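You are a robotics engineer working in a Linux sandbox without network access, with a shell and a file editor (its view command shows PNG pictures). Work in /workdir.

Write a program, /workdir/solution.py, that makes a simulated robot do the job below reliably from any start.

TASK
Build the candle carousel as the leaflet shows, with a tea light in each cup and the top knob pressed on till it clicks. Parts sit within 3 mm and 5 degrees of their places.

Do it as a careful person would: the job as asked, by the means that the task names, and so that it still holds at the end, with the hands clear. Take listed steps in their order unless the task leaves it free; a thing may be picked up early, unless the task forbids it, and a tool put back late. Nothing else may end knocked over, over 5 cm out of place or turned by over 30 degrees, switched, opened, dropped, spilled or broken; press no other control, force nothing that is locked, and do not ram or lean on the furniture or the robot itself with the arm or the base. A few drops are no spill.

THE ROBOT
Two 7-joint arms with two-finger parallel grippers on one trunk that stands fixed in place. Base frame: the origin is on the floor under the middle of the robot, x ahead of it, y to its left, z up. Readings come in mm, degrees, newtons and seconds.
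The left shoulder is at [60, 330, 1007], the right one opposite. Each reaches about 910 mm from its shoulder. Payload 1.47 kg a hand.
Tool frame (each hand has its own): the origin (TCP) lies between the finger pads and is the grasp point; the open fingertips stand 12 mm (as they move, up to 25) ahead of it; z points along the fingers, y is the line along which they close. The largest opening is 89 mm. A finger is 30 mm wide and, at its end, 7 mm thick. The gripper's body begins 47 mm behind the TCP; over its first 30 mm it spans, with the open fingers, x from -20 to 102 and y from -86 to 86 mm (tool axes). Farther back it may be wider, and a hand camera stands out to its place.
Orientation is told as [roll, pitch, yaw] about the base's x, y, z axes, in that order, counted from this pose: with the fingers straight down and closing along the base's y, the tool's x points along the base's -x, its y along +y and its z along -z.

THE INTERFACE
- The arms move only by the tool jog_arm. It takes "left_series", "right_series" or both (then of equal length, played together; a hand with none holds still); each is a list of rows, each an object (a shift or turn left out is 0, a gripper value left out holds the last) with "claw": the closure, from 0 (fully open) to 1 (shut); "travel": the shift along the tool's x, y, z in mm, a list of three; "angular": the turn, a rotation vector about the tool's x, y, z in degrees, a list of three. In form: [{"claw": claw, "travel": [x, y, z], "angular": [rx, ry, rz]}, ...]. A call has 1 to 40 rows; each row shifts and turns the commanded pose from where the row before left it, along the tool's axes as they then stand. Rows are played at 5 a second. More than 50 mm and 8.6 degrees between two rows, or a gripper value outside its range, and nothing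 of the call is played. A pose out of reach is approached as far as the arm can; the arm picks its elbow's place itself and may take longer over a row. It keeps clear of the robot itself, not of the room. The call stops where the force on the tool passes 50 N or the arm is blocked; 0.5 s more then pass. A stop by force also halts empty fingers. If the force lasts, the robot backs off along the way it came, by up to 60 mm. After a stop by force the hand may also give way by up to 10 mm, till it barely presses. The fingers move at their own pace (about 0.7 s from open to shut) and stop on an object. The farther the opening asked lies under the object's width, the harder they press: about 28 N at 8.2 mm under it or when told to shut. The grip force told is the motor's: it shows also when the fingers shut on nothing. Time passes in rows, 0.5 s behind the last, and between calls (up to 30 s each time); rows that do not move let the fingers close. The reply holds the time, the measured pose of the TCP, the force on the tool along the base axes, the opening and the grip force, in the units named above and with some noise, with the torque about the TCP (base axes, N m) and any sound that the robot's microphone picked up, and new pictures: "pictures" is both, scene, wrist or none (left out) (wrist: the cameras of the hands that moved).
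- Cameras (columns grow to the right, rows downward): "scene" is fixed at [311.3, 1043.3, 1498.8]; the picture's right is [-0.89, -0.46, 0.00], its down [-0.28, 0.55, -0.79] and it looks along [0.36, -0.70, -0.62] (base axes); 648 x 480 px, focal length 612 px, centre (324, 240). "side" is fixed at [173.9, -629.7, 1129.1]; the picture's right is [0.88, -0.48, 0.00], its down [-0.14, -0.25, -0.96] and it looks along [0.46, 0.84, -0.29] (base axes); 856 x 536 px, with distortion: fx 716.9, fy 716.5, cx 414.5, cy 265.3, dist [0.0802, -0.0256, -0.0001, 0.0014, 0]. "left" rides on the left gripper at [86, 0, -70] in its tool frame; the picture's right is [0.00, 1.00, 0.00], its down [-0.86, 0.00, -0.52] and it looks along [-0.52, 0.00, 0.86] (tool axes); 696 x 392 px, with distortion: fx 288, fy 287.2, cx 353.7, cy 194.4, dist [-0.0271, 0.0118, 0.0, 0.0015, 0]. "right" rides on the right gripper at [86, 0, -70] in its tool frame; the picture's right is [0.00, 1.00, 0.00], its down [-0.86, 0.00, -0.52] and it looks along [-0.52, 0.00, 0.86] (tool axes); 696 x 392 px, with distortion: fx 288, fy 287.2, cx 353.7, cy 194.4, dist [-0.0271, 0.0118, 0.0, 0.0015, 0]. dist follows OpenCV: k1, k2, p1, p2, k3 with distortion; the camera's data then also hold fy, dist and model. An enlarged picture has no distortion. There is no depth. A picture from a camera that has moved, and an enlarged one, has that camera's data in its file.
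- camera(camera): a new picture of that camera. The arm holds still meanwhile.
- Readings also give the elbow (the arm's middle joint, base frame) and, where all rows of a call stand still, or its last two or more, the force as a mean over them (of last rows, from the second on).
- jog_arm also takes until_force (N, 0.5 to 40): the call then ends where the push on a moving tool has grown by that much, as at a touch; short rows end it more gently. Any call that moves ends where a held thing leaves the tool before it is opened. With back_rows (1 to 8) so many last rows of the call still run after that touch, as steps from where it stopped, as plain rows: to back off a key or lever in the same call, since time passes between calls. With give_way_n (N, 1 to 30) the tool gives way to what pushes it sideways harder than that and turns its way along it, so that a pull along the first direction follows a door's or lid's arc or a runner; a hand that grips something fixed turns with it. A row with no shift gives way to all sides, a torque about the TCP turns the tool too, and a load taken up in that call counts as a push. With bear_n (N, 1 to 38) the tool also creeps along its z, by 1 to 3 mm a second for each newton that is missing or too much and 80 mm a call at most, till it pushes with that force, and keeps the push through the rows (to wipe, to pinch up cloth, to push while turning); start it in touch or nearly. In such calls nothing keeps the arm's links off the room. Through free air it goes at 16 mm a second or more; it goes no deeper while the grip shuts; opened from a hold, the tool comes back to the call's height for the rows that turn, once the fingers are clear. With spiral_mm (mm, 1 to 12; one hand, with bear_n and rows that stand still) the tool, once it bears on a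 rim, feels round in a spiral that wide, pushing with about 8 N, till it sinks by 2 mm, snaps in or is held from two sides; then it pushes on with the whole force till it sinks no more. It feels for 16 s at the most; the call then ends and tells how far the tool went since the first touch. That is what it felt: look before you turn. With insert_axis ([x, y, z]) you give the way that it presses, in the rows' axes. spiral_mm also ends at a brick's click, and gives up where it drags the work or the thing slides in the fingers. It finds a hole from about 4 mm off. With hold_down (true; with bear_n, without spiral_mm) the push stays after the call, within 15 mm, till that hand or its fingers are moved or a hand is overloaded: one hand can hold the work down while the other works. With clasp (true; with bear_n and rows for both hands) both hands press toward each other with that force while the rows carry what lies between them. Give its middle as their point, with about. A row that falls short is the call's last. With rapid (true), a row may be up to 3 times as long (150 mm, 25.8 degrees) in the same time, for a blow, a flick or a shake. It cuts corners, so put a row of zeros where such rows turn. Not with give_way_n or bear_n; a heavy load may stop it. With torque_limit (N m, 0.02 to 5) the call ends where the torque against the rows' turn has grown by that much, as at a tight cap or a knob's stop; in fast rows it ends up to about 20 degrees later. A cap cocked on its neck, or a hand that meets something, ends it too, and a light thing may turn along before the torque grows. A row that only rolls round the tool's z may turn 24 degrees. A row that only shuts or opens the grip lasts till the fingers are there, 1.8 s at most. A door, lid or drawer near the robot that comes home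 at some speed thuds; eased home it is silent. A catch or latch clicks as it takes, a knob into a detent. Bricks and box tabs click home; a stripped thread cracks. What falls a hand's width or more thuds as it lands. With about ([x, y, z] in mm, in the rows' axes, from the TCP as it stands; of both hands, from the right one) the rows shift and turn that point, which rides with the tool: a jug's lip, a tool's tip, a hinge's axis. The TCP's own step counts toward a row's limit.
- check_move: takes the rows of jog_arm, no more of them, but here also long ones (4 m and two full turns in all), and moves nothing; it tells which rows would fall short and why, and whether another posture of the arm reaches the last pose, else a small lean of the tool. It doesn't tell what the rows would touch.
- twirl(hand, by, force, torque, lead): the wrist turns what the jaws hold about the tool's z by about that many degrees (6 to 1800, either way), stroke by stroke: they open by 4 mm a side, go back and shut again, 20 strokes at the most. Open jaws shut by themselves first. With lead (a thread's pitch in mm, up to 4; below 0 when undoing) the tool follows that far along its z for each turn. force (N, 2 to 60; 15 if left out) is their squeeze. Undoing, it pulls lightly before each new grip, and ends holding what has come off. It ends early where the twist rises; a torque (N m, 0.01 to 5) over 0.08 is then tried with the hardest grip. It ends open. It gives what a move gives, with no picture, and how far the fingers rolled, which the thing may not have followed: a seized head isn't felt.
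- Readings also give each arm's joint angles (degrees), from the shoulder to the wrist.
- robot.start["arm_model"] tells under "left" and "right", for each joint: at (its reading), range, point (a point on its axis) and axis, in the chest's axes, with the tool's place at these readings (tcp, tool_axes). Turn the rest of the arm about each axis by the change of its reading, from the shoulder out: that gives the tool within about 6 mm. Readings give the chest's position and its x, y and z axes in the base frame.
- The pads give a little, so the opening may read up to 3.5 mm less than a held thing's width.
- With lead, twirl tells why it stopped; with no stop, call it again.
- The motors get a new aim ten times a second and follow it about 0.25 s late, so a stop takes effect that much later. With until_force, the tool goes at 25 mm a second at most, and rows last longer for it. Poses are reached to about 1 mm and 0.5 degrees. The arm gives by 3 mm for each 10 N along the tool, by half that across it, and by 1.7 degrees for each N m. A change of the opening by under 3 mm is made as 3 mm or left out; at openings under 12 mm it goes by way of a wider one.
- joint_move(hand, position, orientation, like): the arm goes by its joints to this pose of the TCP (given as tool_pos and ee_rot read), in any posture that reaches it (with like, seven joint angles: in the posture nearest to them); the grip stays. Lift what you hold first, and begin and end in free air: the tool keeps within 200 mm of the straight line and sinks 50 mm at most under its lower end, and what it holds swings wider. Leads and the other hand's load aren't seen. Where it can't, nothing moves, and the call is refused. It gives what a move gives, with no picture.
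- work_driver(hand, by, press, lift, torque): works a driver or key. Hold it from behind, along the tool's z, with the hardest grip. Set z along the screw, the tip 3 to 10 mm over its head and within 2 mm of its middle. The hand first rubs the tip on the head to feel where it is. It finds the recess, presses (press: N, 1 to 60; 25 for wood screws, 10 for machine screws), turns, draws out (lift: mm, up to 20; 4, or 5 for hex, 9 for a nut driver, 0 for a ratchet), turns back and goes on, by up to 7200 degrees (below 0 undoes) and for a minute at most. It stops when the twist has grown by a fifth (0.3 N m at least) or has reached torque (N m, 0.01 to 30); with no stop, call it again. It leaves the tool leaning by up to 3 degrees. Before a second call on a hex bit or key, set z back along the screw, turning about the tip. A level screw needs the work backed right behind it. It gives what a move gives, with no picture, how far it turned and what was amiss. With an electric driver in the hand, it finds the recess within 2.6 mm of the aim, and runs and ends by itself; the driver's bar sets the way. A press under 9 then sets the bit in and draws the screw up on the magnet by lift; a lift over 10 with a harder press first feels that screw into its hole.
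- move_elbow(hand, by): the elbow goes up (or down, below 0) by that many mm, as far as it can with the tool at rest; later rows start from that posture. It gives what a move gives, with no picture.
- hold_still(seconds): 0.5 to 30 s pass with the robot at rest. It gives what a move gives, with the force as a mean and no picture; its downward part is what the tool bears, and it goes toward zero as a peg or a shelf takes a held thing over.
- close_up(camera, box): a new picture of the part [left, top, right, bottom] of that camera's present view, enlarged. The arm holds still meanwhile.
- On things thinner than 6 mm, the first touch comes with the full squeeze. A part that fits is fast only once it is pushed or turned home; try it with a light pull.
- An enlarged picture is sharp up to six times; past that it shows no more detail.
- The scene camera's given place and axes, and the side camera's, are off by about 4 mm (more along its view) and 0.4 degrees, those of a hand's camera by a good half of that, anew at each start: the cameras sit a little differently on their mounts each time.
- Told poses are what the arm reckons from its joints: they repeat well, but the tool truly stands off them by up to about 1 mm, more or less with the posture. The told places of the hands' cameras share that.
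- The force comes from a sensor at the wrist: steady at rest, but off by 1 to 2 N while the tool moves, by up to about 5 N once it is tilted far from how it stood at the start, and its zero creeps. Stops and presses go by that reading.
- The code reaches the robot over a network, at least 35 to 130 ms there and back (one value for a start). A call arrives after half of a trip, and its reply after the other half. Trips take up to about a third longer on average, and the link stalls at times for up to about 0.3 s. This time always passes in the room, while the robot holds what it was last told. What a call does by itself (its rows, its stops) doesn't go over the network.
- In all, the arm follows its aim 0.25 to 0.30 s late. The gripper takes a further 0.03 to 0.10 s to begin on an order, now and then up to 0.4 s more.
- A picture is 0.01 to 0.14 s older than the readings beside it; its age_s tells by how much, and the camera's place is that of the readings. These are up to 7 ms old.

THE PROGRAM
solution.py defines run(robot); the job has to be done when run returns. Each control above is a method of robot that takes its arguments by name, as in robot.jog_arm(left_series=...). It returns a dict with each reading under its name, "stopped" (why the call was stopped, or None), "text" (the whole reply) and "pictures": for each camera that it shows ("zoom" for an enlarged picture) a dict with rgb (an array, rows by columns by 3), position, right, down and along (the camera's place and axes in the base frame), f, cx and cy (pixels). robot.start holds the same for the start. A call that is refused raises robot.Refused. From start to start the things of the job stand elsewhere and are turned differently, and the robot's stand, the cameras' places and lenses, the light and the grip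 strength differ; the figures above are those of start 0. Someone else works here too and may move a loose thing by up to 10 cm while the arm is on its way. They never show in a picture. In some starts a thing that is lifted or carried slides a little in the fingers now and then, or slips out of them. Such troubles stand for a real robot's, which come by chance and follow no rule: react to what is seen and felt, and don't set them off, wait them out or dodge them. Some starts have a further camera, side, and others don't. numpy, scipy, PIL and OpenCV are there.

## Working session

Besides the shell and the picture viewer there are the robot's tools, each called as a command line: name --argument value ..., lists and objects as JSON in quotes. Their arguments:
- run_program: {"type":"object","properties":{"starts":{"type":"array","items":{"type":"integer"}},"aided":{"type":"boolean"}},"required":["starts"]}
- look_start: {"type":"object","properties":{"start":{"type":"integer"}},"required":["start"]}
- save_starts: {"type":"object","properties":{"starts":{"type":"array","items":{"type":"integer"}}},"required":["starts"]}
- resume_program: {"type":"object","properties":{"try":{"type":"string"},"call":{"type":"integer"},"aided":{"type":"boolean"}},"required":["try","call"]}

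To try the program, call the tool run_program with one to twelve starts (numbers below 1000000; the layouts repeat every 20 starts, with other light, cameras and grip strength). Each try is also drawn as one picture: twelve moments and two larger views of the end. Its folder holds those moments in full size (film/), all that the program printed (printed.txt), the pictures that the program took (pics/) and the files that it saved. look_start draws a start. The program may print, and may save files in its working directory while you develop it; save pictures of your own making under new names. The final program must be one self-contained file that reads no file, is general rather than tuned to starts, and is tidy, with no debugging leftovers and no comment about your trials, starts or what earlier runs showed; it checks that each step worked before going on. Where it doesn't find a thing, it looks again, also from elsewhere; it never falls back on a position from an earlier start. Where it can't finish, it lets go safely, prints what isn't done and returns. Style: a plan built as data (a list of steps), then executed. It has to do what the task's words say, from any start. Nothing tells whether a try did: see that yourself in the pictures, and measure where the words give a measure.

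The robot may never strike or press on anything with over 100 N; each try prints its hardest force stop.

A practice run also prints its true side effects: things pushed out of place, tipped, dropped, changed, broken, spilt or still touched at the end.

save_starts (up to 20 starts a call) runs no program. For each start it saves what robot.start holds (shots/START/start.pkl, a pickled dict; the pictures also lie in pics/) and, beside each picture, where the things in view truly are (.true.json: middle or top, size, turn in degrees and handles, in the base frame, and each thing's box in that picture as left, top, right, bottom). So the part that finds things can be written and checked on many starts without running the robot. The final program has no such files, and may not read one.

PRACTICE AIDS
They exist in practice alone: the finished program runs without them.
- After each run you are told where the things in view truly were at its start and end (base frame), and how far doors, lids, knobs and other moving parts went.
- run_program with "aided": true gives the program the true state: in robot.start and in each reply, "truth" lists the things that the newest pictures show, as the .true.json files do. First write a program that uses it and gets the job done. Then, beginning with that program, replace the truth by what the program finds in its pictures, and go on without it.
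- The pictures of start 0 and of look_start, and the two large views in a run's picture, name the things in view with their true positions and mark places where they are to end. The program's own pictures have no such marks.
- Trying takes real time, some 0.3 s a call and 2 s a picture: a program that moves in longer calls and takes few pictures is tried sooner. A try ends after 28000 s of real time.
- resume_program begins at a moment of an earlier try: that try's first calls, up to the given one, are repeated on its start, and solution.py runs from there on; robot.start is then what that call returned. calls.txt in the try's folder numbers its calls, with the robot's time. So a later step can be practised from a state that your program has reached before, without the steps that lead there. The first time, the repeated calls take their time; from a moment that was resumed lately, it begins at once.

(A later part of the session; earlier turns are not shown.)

```bash
cd /workdir/dev; ls; wc -l p*.py; cat p1_kit.py
```

```text
build.sh
coll.py
core.py
ed.py
exp_drop.py
eye_truth.py
fake.py
final.py
harness.py
inject.py
job.py
kin.py
lib0.py
logs.py
models0.py
mont.py
off.pkl
off.py
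old
p1_kit.py
p2_hand.py
p3_sight.py
p4_eye.py
p5_job.py
sight0.py
summ.py
t1.py
t10.py
t11.py
t12.py
t13.py
t14.py
t15.py
t16.py
t17.py
t18.py
t19.py
t2.py
t20.py
t21.py
t22.py
t3.py
t4.py
t5.py
t6.py
t7.py
t8.py
t9.py
tune.py
vis.py
  327 p1_kit.py
  261 p2_hand.py
  137 p3_sight.py
  150 p4_eye.py
  302 p5_job.py
 1177 total
"""Builds the candle carousel with the left arm, guided by the camera on that hand.

Lengths are in mm, angles in degrees. A frame is a 4 x 4 matrix. A stance of the hand is
[x, y, z, heading, tilt, roll]: the hand's camera side faces the heading, and the fingers lean
that way by the tilt. The hand's own frame has x toward the camera and z up along the fingers.
"""
import itertools
from collections import Counter
from contextlib import suppress
from dataclasses import dataclass
from functools import cached_property

import cv2
import numpy as np
from numpy.linalg import inv as inverse, norm
from scipy.sparse.csgraph import dijkstra
from scipy.spatial import ConvexHull
from scipy.spatial.transform import Rotation


class Setback(Exception):
    """A step did not work as meant; it may be tried again."""


# ---------------------------------------------------------------------------- geometry

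def frame(x=0.0, y=0.0, z=0.0, yaw=0.0, pitch=0.0, roll=0.0):
    (cy, cp, cr), (sy, sp, sr) = (f(np.radians([yaw, pitch, roll])) for f in (np.cos, np.sin))
    return np.array([[cy * cp, cy * sp * sr - sy * cr, cy * sp * cr + sy * sr, x],
                     [sy * cp, sy * sp * sr + cy * cr, sy * sp * cr - cy * sr, y],
                     [-sp, cp * sr, cp * cr, z],
                     [0.0, 0.0, 0.0, 1.0]])


def nudge(change):
    """The frame for a small shift along x, y, z and a small turn about them."""
    return frame(*change[:3], *change[:2:-1])


def apply(matrix, points):
    return np.asarray(points) @ matrix[:3, :3].T + matrix[:3, 3]


def wrap(angle, period=360.0):
    return (angle + period / 2) % period - period / 2


def yaw_of(matrix):
    return np.degrees(np.arctan2(matrix[1, 0], matrix[0, 0]))


def lean_of(matrix):
    return np.degrees(np.arccos(np.clip(matrix[2, 2], -1, 1)))


def upright(matrix, yaw=None):
    return frame(*matrix[:3, 3], yaw_of(matrix) if yaw is None else yaw)


def hand_frame(stance):
    return frame(*stance[:4], -stance[4], stance[5])


def shifted(stance, ahead=0.0, left=0.0, up=0.0, tilt=0.0):
    """The stance moved level along and across its heading, raised, and tilted further."""
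    return np.r_[apply(frame(*stance[:4]), [ahead, left, up]), stance[3:] + [0, tilt, 0]]


def slab(x0, x1, y0, y1, z0, z1, radius=0.0):
    """An upright prism with rounded corners: middle, half sizes, corner radius."""
    low, high = np.array([x0, y0, z0], float), np.array([x1, y1, z1], float)
    return np.r_[(low + high) / 2, abs(high - low) / 2, radius]


def corners_of(prism):
    return prism[:3] + prism[3:6] * list(itertools.product((-1, 1), repeat=3))


def distance(prisms, points):
    """Signed distance of each point from each prism."""
    radius = prisms[:, 6]
    x, y, z = (abs(points[:, None, i] - prisms[:, i]) - prisms[:, 3 + i] for i in range(3))
    x, y = x + radius, y + radius
    side = np.hypot(np.maximum(x, 0), np.maximum(y, 0)) + np.minimum(np.maximum(x, y), 0) - radius
    return np.hypot(np.maximum(side, 0), np.maximum(z, 0)) + np.minimum(np.maximum(side, z), 0)


class Solid:
    """A convex piece: its faces, and points along its edges with the two faces beside each."""

    def __init__(self, corners, rounding=0.0):
        self.corners = corners = np.array(corners, float)
        self.prism = slab(*np.c_[corners.min(0), corners.max(0)].ravel(), rounding)
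        hull = ConvexHull(corners)
        self.planes = np.unique(hull.equations.round(4), axis=0)
        face, corner = np.nonzero(hull.neighbors > np.arange(hull.nsimplex)[:, None])
        sides = hull.equations[np.c_[face, hull.neighbors[face, corner]]]
        start, end = (corners[hull.simplices[face, (corner + k) % 3]] for k in (1, 2))
        evenness = (sides[:, 0, :3] * sides[:, 1, :3]).sum(1)
        count = np.ceil(norm(end - start, axis=1)).astype(int) * (evenness < 0.9999)
        edge = np.repeat(np.arange(len(count)), count)
        self.steps = (end - start)[edge] / count[edge, None]
        self.points = start[edge] + self.steps * np.concatenate([np.arange(n) + 0.5 for n in count])[:, None]
        self.sides, self.sharp = sides[edge], evenness[edge] < 0.8

    def edges(self, eye):
        """Points of its outline and its sharp edges as the eye sees them, and steps along them."""
        facing = (self.sides @ np.r_[eye, 1] > 0).sum(1)
        seen = (facing == 1) | (facing == 2) & self.sharp
        points, steps = self.points[seen], self.steps[seen]
        along = np.cross(self.sides[seen, :, :3].sum(1), points - eye)
        along *= (steps * along).sum(1, keepdims=True) / (along ** 2).sum(1, keepdims=True)
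        return points, np.where(self.sharp[seen, None], steps, along)

    def hides(self, points, eye, margin):
        """Which points it hides from the eye, once it is grown by the margin."""
        near = points @ self.planes[:, :3].T + self.planes[:, 3] - margin
        far = self.planes @ np.r_[eye, 1] - margin
        with np.errstate(divide="ignore", invalid="ignore"):
            share = near / (near - far)
        enters = np.where(near > 0, np.where(far > 0, np.inf, share), 0).max(1)
        return enters < np.where((far > 0) & (near <= 0), share, 1).min(1)

    def filling(self):
        """Points spread over its edges and through it."""
        spacing = 3.5 + self.prism[3:5].min() / 15
        grid = np.meshgrid(*(np.linspace(-h, h, 2 + int(2 * h / spacing)) for h in self.prism[3:6]))
        grid = np.stack(grid, -1).reshape(-1, 3) + self.prism[:3]
        inside = (grid @ self.planes[:, :3].T + self.planes[:, 3]).max(1) < 0.1
        points = np.vstack([self.points[self.sharp], self.points, grid[inside]])
        return points[np.unique(np.round(points / spacing), axis=0, return_index=True)[1]]


def lathe(*profile, x=0.0, y=0.0):
    """A round solid from pairs of radius and height."""
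    turn = np.linspace(0, 2 * np.pi, 40, endpoint=False)
    return Solid([(x + r * np.cos(a), y + r * np.sin(a), z) for r, z in profile for a in turn],
                 rounding=max(r for r, _ in profile))


def block(*bounds, yaw=0.0):
    return Solid(apply(frame(yaw=yaw), corners_of(slab(*bounds))))


def hole(radius, z, x=0.0, y=0.0):
    """The mouth of a hole in a level face."""
    return lathe((radius, z), (radius - 0.6, z - 0.6), x=x, y=y)


# ---------------------------------------------------------------------------- the kit

@dataclass(frozen=True, eq=False)
class Kind:
    """A kind of part. Its origin lies on its axis, in the face that it is seated on."""
    name: str
    count: int
    colour: tuple           # ranges of hue and of saturation of its first solid
    body: tuple             # convex solids
    peg: tuple = ()         # and those that a holder or its seat hides
    marks: tuple = ()       # mouths of holes
    face: tuple = ()        # spots that must show its colour, where another part has its outline
    period: float = 0.0     # turn after which it looks the same; 0 for a round part
    stand: float = 0.0      # height of the holder that it comes on
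    width: float = 0.0      # where the pads take it
    pad_low: float = 0.0    # height of the pads' lowest point
    pad_x: float = 0.0      # where its axis crosses the tip of a tilted pad
    gape: float = 18.0      # how much wider the fingers stand as they come for it
    let_go: float = 8.0     # and as they leave it
    tilts: tuple = (0, 4, 8, 12, 16, 20, 24, 28)    # the hand's tilts that suit it, best first
    hover: float = 45.0     # the hand's height over its grip as it looks at it
    depth: float = 0.0      # how far it sinks into or over its seat
    rim: float = -np.inf    # height of what stands round its seat; the pads stay above that
    peek: tuple = (0, 0, 25)    # from where the hand looks at the seat: ahead, aside, up
    play: tuple = (0.3, 0.0)    # how far it may tilt and turn where it stands
    slack: tuple = (2.5, 4.5)   # how far it may seem shifted and tilted when it is seated

    @cached_property
    def prisms(self):
        return np.array([solid.prism for solid in self.body + self.peg])

    @cached_property
    def points(self):
        return np.vstack([solid.filling() for solid in self.body + self.peg])

    @property
    def top(self):
        return (self.prisms[:, 2] + self.prisms[:, 5]).max()

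    @property
    def tip(self):
        """The middle of the end that enters its seat first."""
        return np.array([0, 0, -self.depth if self.peg else 0])

    def facing(self, pose, heading):
        """Of the poses in which it looks the same, the one nearest to this heading."""
        turn = heading - yaw_of(pose)
        return pose @ frame(yaw=turn - wrap(turn, self.period) if self.period else turn)


TEAL, WOOD, PALE = (165, 215, 0.25, 1), (18, 40, 0.33, 0.9), (18, 62, 0.1, 0.75)
RED, GREEN, GOLD, WHITE = (-25, 12, 0.3, 1), (80, 155, 0.3, 1), (28, 64, 0.2, 1), (-180, 180, 0, 0.4)
TREE_HOLES = [(0, -74), (0, 74)]
RECESSES = list(itertools.product((-45, 45), repeat=2))
SLOTS = range(0, 360, 60)
VANE = [(x, side * y, z) for x, y in ((18, 6.2), (71, 21.9), (80.1, 15), (82.9, 0))
        for side in (-1, 1) for z in (-1, 1)]
BALL = [(8.5 * np.cos(a), 14 + 8.5 * np.sin(a)) for a in np.radians(np.linspace(-45, 85, 12))]

BASE = Kind("base", 1, WOOD, (lathe((95.1, -18), (95.1, 0)),), period=180, play=(0.3, 0.5),
            marks=(hole(6.5, 0), *(hole(3.5, 0, *place) for place in TREE_HOLES),
                   *(hole(22.5, 0, *place) for place in RECESSES)))
POST = Kind("post", 1, PALE,
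            (lathe((9, 10), (7.2, 146)), lathe((15, 0), (15, 5.5), (9, 10)),
             lathe((7.2, 146), (11, 152), (11, 155)), lathe((2, 155), (2, 177.5), (1, 179))),
            peg=(lathe((6, -12), (6, 0)),), stand=14, width=15, pad_low=99, pad_x=0.5, gape=28,
            let_go=24, tilts=(26, 30), hover=90, depth=12, peek=(0, 0, 22))
TREE = Kind("tree", 2, GREEN,
            (lathe((10.8, 26), (6, 40)), lathe((13, 8), (13, 16), (9.6, 26)),
             lathe((7.4, 40), (1.2, 56)), lathe((6, 0), (6, 8))),
            peg=(lathe((3, -11), (3, 0)),), stand=12, width=26, pad_low=3.5, pad_x=-6, gape=16,
            tilts=(28, 32, 24, 36), hover=65, depth=11, peek=(0, 0, 22))
CUP = Kind("cup", 4, GOLD, (lathe((21.4, 0), (21.55, 13)),), marks=(hole(19.7, 13),),
           width=42.5, pad_low=6.5, pad_x=-7, depth=5, rim=5)
LIGHT = Kind("tea light", 4, WHITE, (lathe((19, 0), (19, 15.5)),),
             face=tuple(itertools.product((-8, 0, 8), (-8, 8), [15.5])),
             width=37.6, pad_low=9.5, pad_x=-7, depth=11.5, rim=11.5, peek=(-12, 0, 34))
HUB = Kind("hub", 1, WOOD, (lathe((41, 0), (41, 14)),), period=60, stand=12,
           marks=(hole(2.3, 14), *(block(24.8, 35.2, -2.2, 2.2, 13.4, 14, yaw=yaw) for yaw in SLOTS)),
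           width=81, pad_low=-2, gape=8, tilts=(16, 12, 20, 8, 24, 4, 0), depth=24, peek=(-50, 0, 45),
           play=(1, 3))
BLADE = Kind("blade", 6, RED, (Solid(apply(frame(z=8, roll=35), VANE)), block(-7.2, 22, -4, 4, 0, 14)),
             peg=(block(-5, 5, -2, 2, -12, 0),), period=360, stand=14, width=8, pad_low=2.5,
             pad_x=-1, gape=16, let_go=5, depth=12, peek=(0, 22, 42), play=(1.5, 2), slack=(2.5, 7))
KNOB = Kind("knob", 1, PALE, (lathe(*BALL), lathe((7, 0), (7, 9))),
            width=17, pad_low=10.5, let_go=5, depth=10, rim=15, peek=(-25, 0, 35), slack=(6.5, 15))

LEAFLET = (POST, TREE, CUP, LIGHT, HUB, BLADE, KNOB)
SEATS = {POST: (BASE, [frame()]),
         TREE: (BASE, [frame(*place) for place in TREE_HOLES]),
         CUP: (BASE, [frame(*place, -CUP.depth) for place in RECESSES]),
         LIGHT: (CUP, [frame(z=1.5)]),
         HUB: (POST, [frame(z=155, yaw=30)]),
         BLADE: (HUB, [frame(z=14, yaw=yaw) @ frame(x=30) for yaw in SLOTS]),
         KNOB: (HUB, [frame(z=14)])}


@dataclass(eq=False)
class Thing:
    """A part in the room. Its place is given in the frame of its host: a part or the arm."""
    kind: Kind
    place: np.ndarray
    host: object = None
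    seat: "Seat" = None

    @property
    def pose(self):
        return self.place if self.host is None else self.host.pose @ self.place

    @property
    def position(self):
        return self.pose[:3, 3]

    @property
    def middle(self):
        return apply(self.pose, self.kind.prisms[0, :3])

    def put(self, pose):
        self.place = pose if self.host is None else inverse(self.host.pose) @ pose

    def hand_to(self, host):
        pose, self.host, self.seat = self.pose, host, None
        self.put(pose)


@dataclass(frozen=True)
class Seat:
    """One of the places on a host where a part of this kind belongs."""
    kind: Kind
    host: Thing
    number: int

    @property
    def pose(self):
        return self.host.pose @ SEATS[self.kind][1][self.number]

    def holds(self, thing, leeway):
        off, (shift, angle) = inverse(self.pose) @ thing.pose, self.kind.slack
        turn = abs(yaw_of(off)) if self.kind is BLADE else 0
        return norm(off[:3, 3]) < shift + leeway and max(lean_of(off), turn) < angle

    def take(self, thing):
        spin = yaw_of(inverse(self.pose) @ thing.pose) if self.kind is HUB else 0
        thing.host, thing.seat = self.host, self
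        thing.put(self.pose @ frame(yaw=spin))


class Scene(list):
    """The things whose places are known."""

    def of(self, kind):
        return [thing for thing in self if thing.kind is kind]

    def seated(self, kind):
        return [thing for thing in self.of(kind) if thing.seat or kind is BASE]

    def loose(self, kind):
        return [thing for thing in self.of(kind) if thing.host is None]

    def guests(self, host):
        return [thing for thing in self if thing.host is host]

    def free_seats(self, kind):
        host_kind, places = SEATS[kind]
        seats = [Seat(kind, host, n) for host in self.seated(host_kind) for n in range(len(places))]
        return [seat for seat in seats if all(thing.seat != seat for thing in self)]

    def is_at_seat(self, thing):
        return any(norm(seat.pose[:3, 3] - thing.position) < 20 for seat in self.free_seats(thing.kind))

    def settle(self, thing, leeway=0.0):
        """Takes a part for seated if it stands at a free seat, else for loose."""
        thing.hand_to(None)
        for seat in self.free_seats(thing.kind):
            if seat.holds(thing, leeway):
                seat.take(thing)
```

```bash
cd /workdir/dev; cat p2_hand.py
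```

```text
# ---------------------------------------------------------------------------- the hand

FULL_OPENING = 88.8
TOOL_TO_HAND = np.diag([1.0, -1.0, -1.0, 1.0])
READING_ZERO = np.diag([-1.0, 1.0, -1.0])
HOUSING = (slab(-27, 27, -50, 50, 47, 70, 13), slab(-31, 31, -50, 50, 70, 95, 17),
           slab(-34, 34, -49, 49, 95, 118, 24), slab(-37.5, 37.5, -48, 48, 118, 150, 32),
           slab(-37.5, 37.5, -37.5, 37.5, 150, 185, 37.5), slab(-10, 10, -52, 52, 150, 180),
           slab(-120, 46, -46, 46, 185, 290, 46), slab(-57, -32, -17, 17, 82, 120),
           slab(30, 60, -7, 7, 104, 130), slab(58, 82, -7, 7, 88, 114),
           slab(74, 109, -14, 14, 66, 102))


def fingertip(width):
    """How far the fingertips stand ahead of the TCP at this opening."""
    return np.sqrt(55.0 ** 2 - (width / 2 - 8.9) ** 2) - 30.04


def fingers(width):
    tip, half = -fingertip(width), width / 2
    one = np.array([slab(-16, 16, half, half + 7, tip, tip + 40),
                    slab(-8, 8, half + 7, half + 13, tip + 8, tip + 40),
                    slab(-15, 15, half, half + 30, tip + 40, tip + 66),
                    slab(-7, 7, half, min(half + 51, 86), 38, 80)])
    return np.vstack([one, one * [1, -1, 1, 1, 1, 1, 1]])


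def pad_height(kind, grip):
    """How high the pads' lowest point lies on a part with this frame in the hand."""
    corners = itertools.product((-12, 12), (-kind.width / 2, kind.width / 2), [4 - fingertip(kind.width)])
    return apply(inverse(grip), list(corners))[:, 2].min() - 4


def grip_for(kind, tilt):
    """The upright part's frame in the frame of a hand that holds it at this tilt."""
    cross = kind.pad_x if kind.period else kind.pad_x * np.clip(tilt / 12, -1, 1)
    grip = frame(cross, 0, 4 - fingertip(kind.width), pitch=tilt)
    return grip @ frame(z=pad_height(kind, grip) - kind.pad_low)


class Reach:
    """Which stances the left arm takes with its elbow up and its wrist well bent."""
    UPPER_ARM, FOREARM, FOREARM_SLANT = 297.7, 351.2, 12.75
    WRIST_BACK, WRIST_OFFSET, ROLL_RANGE, LEAST_BEND = 247.0, 76.0, 160.0, 8.0

    def __init__(self, start):
        point = start["arm_model"]["left"]["point"][1]
        self.shoulder = np.array(start["chest position"]) + point @ np.array(start["chest axes"])

    def bearing(self, position):
        return np.degrees(np.arctan2(*(position[:2] - self.shoulder[:2])[::-1]))

    def stance_of(self, matrix):
        bearing = self.bearing(matrix[:3, 3])
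        return np.r_[matrix[:3, 3], bearing + wrap(yaw_of(matrix) - bearing),
                     np.degrees([np.arcsin(matrix[2, 0]), np.arctan2(*matrix[2, 1:3])])]

    def spare(self, stance):
        """How far the stance lies within the arm's stretch, wrist bend and roll."""
        back = hand_frame(stance)[:3, 2]
        wrist = stance[:3] + self.WRIST_BACK * back - self.shoulder
        across = wrist - (wrist @ back) * back
        wrist = wrist - self.WRIST_OFFSET * across / norm(across)
        span = norm(wrist)
        cosine = (self.FOREARM ** 2 + span ** 2 - self.UPPER_ARM ** 2) / (2 * self.FOREARM * span)
        slope = np.degrees(np.arccos(np.clip(cosine, -1, 1)) - np.arcsin(wrist[2] / span))
        roll = stance[3] - self.bearing(stance)
        bend = 90 - slope - self.FOREARM_SLANT - stance[4] * np.cos(np.radians(roll))
        return min(self.UPPER_ARM + self.FOREARM - span, 3 * (bend - self.LEAST_BEND),
                   3 * (self.ROLL_RANGE - abs(roll)))


class Space:
    """The room that the hand, at one opening and with its load, has among the things."""
    NARROW, ROOMY, HORIZON, TOLL = 4.0, 14.0, 40.0, 30.0

    def __init__(self, reach, things, width, load=None):
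        self.reach = reach
        self.points = np.vstack([np.empty((0, 3))] + [apply(t.pose, t.kind.points) for t in things])
        self.bodies = [(np.vstack([fingers(width), HOUSING]), np.eye(4))]
        if load is not None:
            self.bodies.append((load.kind.prisms, load.place))

    def clearance(self, stance, horizon=ROOMY):
        least = horizon
        for prisms, place in self.bodies:
            points = apply(inverse(hand_frame(stance) @ place), self.points)
            low = (prisms[:, :3] - prisms[:, 3:6]).min(0) - horizon
            high = (prisms[:, :3] + prisms[:, 3:6]).max(0) + horizon
            points = points[((points > low) & (points < high)).all(1)]
            least = distance(prisms, points).min(initial=least)
        return least

    def ease(self, stances):
        """The least room along these stances, to the things and to the limits of the arm."""
        least = min(self.ROOMY, *(2.0 + self.reach.spare(stance) for stance in stances))
        return least if least < 2 else min(least, *(self.clearance(stance) for stance in stances))

    @staticmethod
    def sweep(a, b):
        """The farthest that a point of the hand travels between two stances."""
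        step = abs(b - a)
        return norm(step[..., :3], axis=-1) + step[..., 3:] @ [2.0, 3.5, 3.5]

    def narrowest(self, a, b, floor):
        """The least clearance on the straight way between two stances; 0 if under the floor."""
        length, done, least = max(self.sweep(a, b), 1.0), 0.0, self.ROOMY
        if any(self.reach.spare(a + (b - a) * share) < -1 for share in (0.2, 0.4, 0.6, 0.8)):
            return 0.0
        while done < length:
            room = self.clearance(a + (b - a) * done / length, self.HORIZON)
            least = min(least, room)
            if least < floor:
                return 0.0
            done += max(room - least, 6.0)
        return least

    def route(self, start, goal):
        """Legs (stance, clearance) of a short, roomy way, by places round its two ends."""
        offsets = np.array(list(itertools.product((0, -60, -130), (0, -80, 80),
                                                  (0, 35, 70, 130, 200), (0,), (0, 16), (0,))))[1:]
        chance = np.random.default_rng(0)
        for _ in range(4):
            nodes = [start, goal]
            for end, offset in itertools.product((start, goal), offsets):
                node = end + np.r_[apply(frame(yaw=self.reach.bearing(end)), offset[:3]), offset[3:]]
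                if node[4] <= 36 and self.ease([node]) >= self.NARROW + 3:
                    nodes.append(node)
            legs = self.search(np.array(nodes))
            if legs:
                return legs
            offsets = chance.uniform((-140, -140, 0, -30, -6, 0), (40, 140, 200, 30, 20, 0), (200, 6))
        raise Setback("no free way for the hand")

    def search(self, nodes):
        """The cheapest way from node 0 to node 1.

        Legs are checked only as they come into play; each blocked one makes its ends dearer."""
        rooms = np.array([self.clearance(node) for node in nodes])
        room = np.minimum(rooms[:, None], rooms)
        floor = np.clip(room - 1, 0.1, self.NARROW)
        length = self.sweep(nodes[:, None], nodes[None])
        checked = set()
        while len(checked) < 600:
            cost = 80 + length * (1 + (self.ROOMY - room) ** 2 / 30) + self.TOLL * (room == 0).sum(1)
            total, onward = dijkstra(np.where(room > 0, cost, 0), indices=1, return_predecessors=True)
            if np.isinf(total[0]):
                break
            way = [0]
            while way[-1] != 1:
                way.append(onward[way[-1]])
            legs = list(zip(way, way[1:]))
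            unchecked = [leg for leg in legs if leg not in checked]
            if not unchecked:
                return [(nodes[j], room[i, j]) for i, j in legs]
            for i, j in unchecked:
                ends = nodes[sorted((i, j), key=lambda node: rooms[node])]
                room[i, j] = room[j, i] = self.narrowest(*ends, floor[i, j])
                checked.add((i, j))
        return None


class Arm:
    """The left arm. Rows are relative, so it keeps track of the stance that it has commanded."""
    MOST_ROWS = 40

    def __init__(self, robot):
        self.robot = robot
        self.reach, self.clicked = Reach(robot.start), False
        self.read(robot.start)
        self.aim, self.readings = self.pose, 1

    def read(self, reply):
        turn = Rotation.from_euler("xyz", reply["left_ee_rot"], degrees=True).as_matrix()
        tool = frame(*reply["left_tool_pos"])
        tool[:3, :3] = turn @ READING_ZERO
        self.pose = tool @ TOOL_TO_HAND
        self.width = reply["left_width"]
        self.clicked |= "snap" in str(reply.get("heard"))
        self.settled = False

    def settle(self):
        if not self.settled:
            self.read(self.robot.hold_still(seconds=0.5))
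            self.settled = True

    @property
    def stance(self):
        return self.reach.stance_of(self.aim)

    @property
    def height(self):
        return self.pose[2, 3]

    def unfold(self, stance):
        """Goes to the stance by the joints, into a posture with the wrist's roll in mid range."""
        turn = Rotation.from_matrix((hand_frame(stance) @ TOOL_TO_HAND)[:3, :3] @ READING_ZERO)
        self.read(self.robot.joint_move(hand="left", position=stance[:3].tolist(),
                                        orientation=turn.as_euler("xyz", degrees=True).tolist(),
                                        like=[0, 0, 0, 120, 0, 40, 0]))
        self.aim, self.readings = self.pose, 1

    def jog(self, rows, **options):
        """Plays the rows and tells why they ended early, if they did."""
        reply = self.robot.jog_arm(left_series=rows, **options)
        self.read(reply)
        return reply["stopped"] or next((key for key in reply if "out of reach" in key), None)

    def play(self, stances, width=None, **options):
        """Commands one row for each stance."""
        rows, aim = [], self.aim
        for stance in stances:
            step = TOOL_TO_HAND @ inverse(aim) @ hand_frame(stance) @ TOOL_TO_HAND
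            turn = Rotation.from_matrix(step[:3, :3]).as_rotvec(degrees=True)
            rows.append({"travel": step[:3, 3].tolist(), "angular": turn.tolist()})
            aim = hand_frame(stance)
        if width is not None:
            rows[0]["claw"] = self.closure(width)
        stop = self.jog(rows, **options)
        self.aim = aim
        return stop

    def move(self, goal, stride=26.0, width=None):
        """A straight, eased move through free air."""
        start = self.stance
        step = goal - start
        count = int(max(norm(step[:3]) / stride, norm(step[3:]) / min(5.4, stride / 3))) + 1
        share = np.arange(1, count + 1) / count
        stances = start + step * (share ** 2 * (3 - 2 * share))[:, None]
        for first in range(0, count, self.MOST_ROWS):
            stop = self.play(stances[first:first + self.MOST_ROWS], width)
            if stop:
                self.aim, self.readings = self.pose, 1
                raise Setback(stop)
        self.readings += 1
        gain = max(0.2, 1 / self.readings)
        error = inverse(self.aim) @ self.pose
        turn = Rotation.from_matrix(error[:3, :3]).as_rotvec(degrees=True)
        self.aim = self.aim @ nudge(gain * np.r_[error[:3, 3], turn])

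    def lower(self, height, force, stride):
        """Goes straight down to this height, or till it meets the force; tells if it met it."""
        start = self.stance
        count = min(int(abs(start[2] - height) / stride) + 1, self.MOST_ROWS)
        stances = np.linspace(start, np.r_[start[:2], height, start[3:]], count + 1)[1:]
        stop = self.play(stances, until_force=force)
        if stop:
            self.aim[2, 3], self.readings = self.height, 0
            if "as much as was asked" not in stop:
                self.aim = self.pose
                raise Setback(stop)
        return bool(stop)

    @staticmethod
    def closure(width):
        return float(np.clip(1 - width / 89.5, 0, 1))

    def grip(self, width):
        self.jog([{"claw": self.closure(width)}])
```

```bash
cd /workdir/dev; cat p5_job.py
```

```text
# ---------------------------------------------------------------------------- the job

LOOKOUTS = ((540, -50, 0), (530, -200, 20), (530, 110, 20), (470, -50, 30))
PROBES = ((0, 0), (0, 0), (1, 0), (-1, 0), (0, 1), (0, -1))


class Builder:
    """Carries out the steps of the plan."""

    def __init__(self, robot):
        self.robot, self.scene, self.arm = robot, Scene(), Arm(robot)
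        self.reach, self.eye = self.arm.reach, Eye(robot, self.arm, self.scene)
        self.lookouts = [np.r_[self.reach.shoulder + offset, 0, 31, 0] for offset in LOOKOUTS]
        self.tour = itertools.cycle(self.lookouts)
        self.taken_from, self.tries = None, Counter()

    @property
    def held(self):
        return next((thing for thing in self.scene if thing.host is self.arm), None)

    def space(self, width, without=(), load=None):
        things = [t for t in self.scene if t is not self.held and t not in without]
        return Space(self.reach, things, width, load)

    def seat_space(self, seat):
        """The room for the hand as it lets go at this seat."""
        kind, without = seat.kind, [seat.host] + self.scene.loose(seat.kind)
        return self.space(kind.width + kind.let_go, without + [seat.host.host] * (kind is not LIGHT))

    def travel(self, goal):
        space = self.space(self.arm.width, load=self.held)
        if space.clearance(self.arm.stance) < 1:
            self.arm.move(shifted(self.arm.stance, up=30), stride=6)
        for stance, room in space.route(self.arm.stance, goal):
            self.arm.move(stance, stride=max(8.0, 1.85 * room))

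    def best_stance(self, kind, pose, grip, space, rise):
        """The roomiest stance that holds a part of this kind upright at this pose, and its ease."""
        bearing = self.reach.bearing(pose[:3, 3])
        if kind.period:
            turns = wrap(yaw_of(pose) + np.arange(0, 360, kind.period) - bearing)
        else:
            turns = np.arange(-160, 161, 4)
        best_ease, best = -np.inf, None
        for turn in sorted(turns, key=abs):
            cost = 0 if kind.period else abs(turn) / 80
            if best_ease >= Space.ROOMY - cost:
                break
            stance = self.reach.stance_of(upright(pose, bearing + turn) @ inverse(grip))
            ease = space.ease([shifted(stance, up=up) for up in np.linspace(0, rise, 3)]) - cost
            if ease > best_ease:
                best_ease, best = ease, stance
        return best_ease, best

    def next_seat(self, kind):
        """Far seats come first; the fan is kept in balance by filling opposite slots in turn."""
        seats = self.scene.free_seats(kind)
        if kind is BLADE:
            numbers = [seat.number for seat in seats]
            seats = [seat for seat in seats if (seat.number + 3) % 6 not in numbers] or seats
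        return max(seats, key=lambda seat: norm(seat.pose[:3, 3] - self.reach.shoulder))

    def choose(self, seat):
        """The part to take for this seat, and the hand's tilt that leaves room at both ends."""
        kind, options = seat.kind, []
        for rank, tilt in enumerate(kind.tilts):
            grip = grip_for(kind, tilt)
            placing = self.best_stance(kind, seat.pose, grip, self.seat_space(seat), kind.depth + 20)[0]
            for part in self.scene.loose(kind):
                space = self.space(kind.width + kind.gape, [part])
                ease = min(placing, self.best_stance(kind, part.pose, grip, space, kind.hover)[0])
                cost = (0.4 * rank + norm(part.position - seat.pose[:3, 3]) / 100
                        + 2 * self.tries[seat, tilt] + 2 * self.tries[part])
                if ease >= 1:
                    options.append((min(ease, 8) - cost, part, tilt))
        if not options:
            raise Setback(f"no {kind.name} is found that the hand has room to take")
        _, part, tilt = max(options, key=lambda option: option[0])
        self.tries.update([(seat, tilt), part])
        return part, tilt

    def pick(self, part, tilt):
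        kind, arm = part.kind, self.arm
        grip, opening = grip_for(kind, tilt), min(kind.width + kind.gape, FULL_OPENING)
        for _ in range(3):
            expected = part.position
            stance = self.best_stance(kind, part.pose, grip, self.space(opening, [part]), kind.hover)[1]
            self.travel(shifted(stance, up=kind.hover))
            arm.grip(opening)
            if not self.eye.sees(part):
                self.scene.remove(part)
                raise Setback(f"the {kind.name} is no longer where it was")
            if norm(part.position - expected) < 6:
                break
        part.put(kind.facing(part.pose, stance[3]))
        stance, expected = self.reach.stance_of(upright(part.pose) @ inverse(grip)), part.position
        arm.move(shifted(stance, up=kind.top - kind.pad_low + 8), stride=14)
        taken = (not arm.lower(stance[2], force=8, stride=5)
                 and self.eye.sees(part) and norm(part.position - expected) < 4)
        if taken:
            arm.grip(kind.width - 9)
        if not taken or not self.grips(kind):
            arm.grip(opening)
            arm.move(shifted(arm.stance, up=kind.hover), stride=8)
            self.scene.remove(part)
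            raise Setback(f"the {kind.name} is not between the fingers")
        self.taken_from = part.pose
        part.hand_to(arm)
        part.place[1, 3] = 0
        arm.move(shifted(arm.stance, up=16), stride=4)
        arm.move(shifted(arm.stance, up=29), stride=14)
        self.eye.measure(part)

    def grips(self, kind):
        self.arm.settle()
        return abs(self.arm.width - kind.width) < 3.5

    def approach(self, part, pose, space):
        """Brings the part near this pose, to look at both; tells if the part is seen."""
        stance = self.best_stance(part.kind, pose, part.place, space, part.kind.depth + 20)[1]
        (ahead, aside, up), space = part.kind.peek, self.space(self.arm.width, load=part)
        peeks = [shifted(stance, share * ahead, share * side * aside, up, tilt)
                 for share in (1, 0.5, 0) for tilt in (0, 6, 12) for side in (1, -1)]
        self.travel(max(peeks, key=lambda peek: min(space.ease([peek]), 5)))
        return self.eye.sees(part)

    def seating_stance(self, part, pose, space, fall):
        """The stance that brings the part to this pose, upright if there is room for that."""
        kind, options = part.kind, []
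        yaw = yaw_of(kind.facing(pose, yaw_of(part.pose)))
        for lean, turn in itertools.product((0, -2, 2, -4, 4), (0,) if kind.period else (0, -6, 6)):
            target = frame(*apply(pose, kind.tip), yaw + turn, lean) @ frame(*-kind.tip)
            stance = self.reach.stance_of(target @ inverse(part.place))
            ease = space.ease([shifted(stance, up=up) for up in (fall, 15, 30)])
            if ease >= 1:
                options.append((min(ease, 2.5) - abs(lean) / 3 - abs(turn) / 30, stance))
        return max(options, key=lambda option: option[0])[1] if options else None

    def insert(self, part, pose, space, rim, probe):
        """Lowers the part to this pose and tells if it went in; if not, lifts it off again.

        Where the pads would meet the rim round it, the part is left to fall the last bit."""
        kind, arm = part.kind, self.arm
        fall = max(0, rim + 0.3 - pad_height(kind, part.place))
        stance = self.seating_stance(part, pose, space, fall)
        if stance is None:
            return False
        entry = shifted(stance, *probe, up=kind.depth + 3)
        arm.move(shifted(entry, up=7), stride=10)
        arm.move(entry, stride=4)
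        for force in (5, 10):
            arm.lower(stance[2] + (fall or -force - 4), force, stride=1.5)
            if arm.height - stance[2] < fall + 1.5:
                return True
        if arm.height - stance[2] < kind.depth / 2:
            return True
        arm.move(shifted(entry, up=7), stride=4)
        return False

    def let_go(self, part):
        kind, arm = part.kind, self.arm
        arm.grip(min(kind.width + kind.let_go, FULL_OPENING))
        part.hand_to(None)
        arm.move(shifted(arm.stance, up=max(kind.top - kind.pad_low + 12, 30)), stride=10)

    def place(self, part, seat):
        """Seats the held part, feeling round for the way in, and looks how it sits."""
        kind = part.kind
        for probe in PROBES:
            if not self.approach(part, seat.pose, self.seat_space(seat)):
                raise Setback(f"the {kind.name} is not seen in the hand")
            if not self.eye.sees(seat.host):
                raise Setback(f"the {seat.host.kind.name} is not seen")
            if self.insert(part, seat.pose, self.seat_space(seat), kind.rim, probe):
                break
        else:
            raise Setback(f"the {kind.name} does not go into its seat")
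        self.let_go(part)
        seat.take(part)
        self.eye.measure(seat.host)
        seen = self.eye.sees(part, tilt=2)
        self.scene.settle(part)
        if not (seen and part.seat):
            part.hand_to(None)
            raise Setback(f"the {kind.name} does not sit well")

    def empty_hand(self):
        """Returns what the hand still holds to where it came from."""
        part = self.held
        if part and not self.grips(part.kind):
            self.scene.remove(part)
        elif part:
            pose, space = self.taken_from, self.space(part.kind.width + part.kind.let_go)
            for probe in PROBES:
                self.approach(part, pose, space)
                if self.insert(part, pose, space, 0, probe):
                    break
            else:
                self.arm.lower(self.arm.height - part.kind.depth - 30, force=5, stride=2)
            self.let_go(part)

    def park(self, step):
        """Takes the right arm out of the way and the left one over the table."""
        park = self.reach.shoulder * [1, -1, 1] + [340, -320, 43]
        self.robot.joint_move(hand="right", position=park.tolist(), orientation=[0, 0, -45],
                              like=self.robot.start["right_joint angles"])
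        self.arm.unfold(self.lookouts[0])
        self.arm.grip(FULL_OPENING)

    def calibrate(self, step):
        for lookout in self.lookouts:
            self.travel(lookout)
            if self.eye.calibrate():
                return
        raise Setback("the fingers are not seen clearly")

    def survey(self, step):
        """Looks over the mat, each time from another place, till no part is missing."""
        self.empty_hand()
        for _ in self.lookouts:
            self.travel(next(self.tour))
            self.arm.grip(FULL_OPENING)
            self.eye.survey()
            if all(len(self.scene.of(kind)) == kind.count for kind in LEAFLET):
                break

    def fit(self, step):
        seat = self.next_seat(step.kind)
        part, tilt = self.choose(seat)
        self.pick(part, tilt)
        self.place(part, seat)

    def press(self, step):
        """Pushes the knob down with the shut fingertips, harder and harder, till it clicks."""
        knob, arm = self.scene.seated(KNOB)[0], self.arm
        grip = frame(z=-KNOB.top - fingertip(0))
        stance = self.best_stance(KNOB, knob.pose, grip, self.space(0, [knob]), 20)[1]
        self.travel(shifted(stance, up=20))
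        arm.grip(0)
        arm.move(shifted(stance, up=6), stride=6)
        for force in (15, 28, 40):
            if not arm.clicked:
                arm.lower(stance[2] - 1.4 * force, force, stride=force / 10)
        arm.move(shifted(stance, up=30), stride=8)
        if not arm.clicked:
            raise Setback("the knob has not clicked")

    def inspect(self, step):
        self.survey(step)
        for kind in LEAFLET:
            if len(self.scene.seated(kind)) < kind.count:
                raise Setback(f"a {kind.name} is not in its seat")

    def withdraw(self, step=None):
        self.empty_hand()
        self.travel(shifted(self.lookouts[0], ahead=-60, up=40))

    def has_done(self, step):
        if step.action == "fit":
            return len(self.scene.seated(step.kind)) >= step.number
        return step.action == "press" and self.arm.clicked


@dataclass(frozen=True)
class Step:
    action: str
    kind: Kind = None
    number: int = 1

    def __str__(self):
        return f"{self.action} {self.kind.name} {self.number}" if self.kind else self.action


PLAN = [Step("park"),
        Step("calibrate"),
        Step("survey"),
        *(Step("fit", kind, n + 1) for kind in LEAFLET for n in range(kind.count)),
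        Step("press", KNOB),
        Step("inspect"),
        Step("withdraw")]
MOST_SETBACKS = 5


def run(robot):
    """Works through the plan. After a setback it looks over the mat again and goes on."""
    builder, setbacks, index = Builder(robot), Counter(), 0
    while index < len(PLAN):
        step = PLAN[index]
        try:
            if not builder.has_done(step):
                getattr(builder, step.action)(step)
            index += 1
        except (Setback, robot.Refused) as setback:
            print(f"{step}: {setback}")
            setbacks[step] += 1
            if setbacks[step] > MOST_SETBACKS:
                print("Not done:", ", ".join(str(step) for step in PLAN[index:] if not builder.has_done(step)))
                with suppress(Setback, robot.Refused):
                    builder.withdraw()
                return
            index = min(index, PLAN.index(Step("survey")))
    print("The carousel is built, and its knob has clicked.")
```

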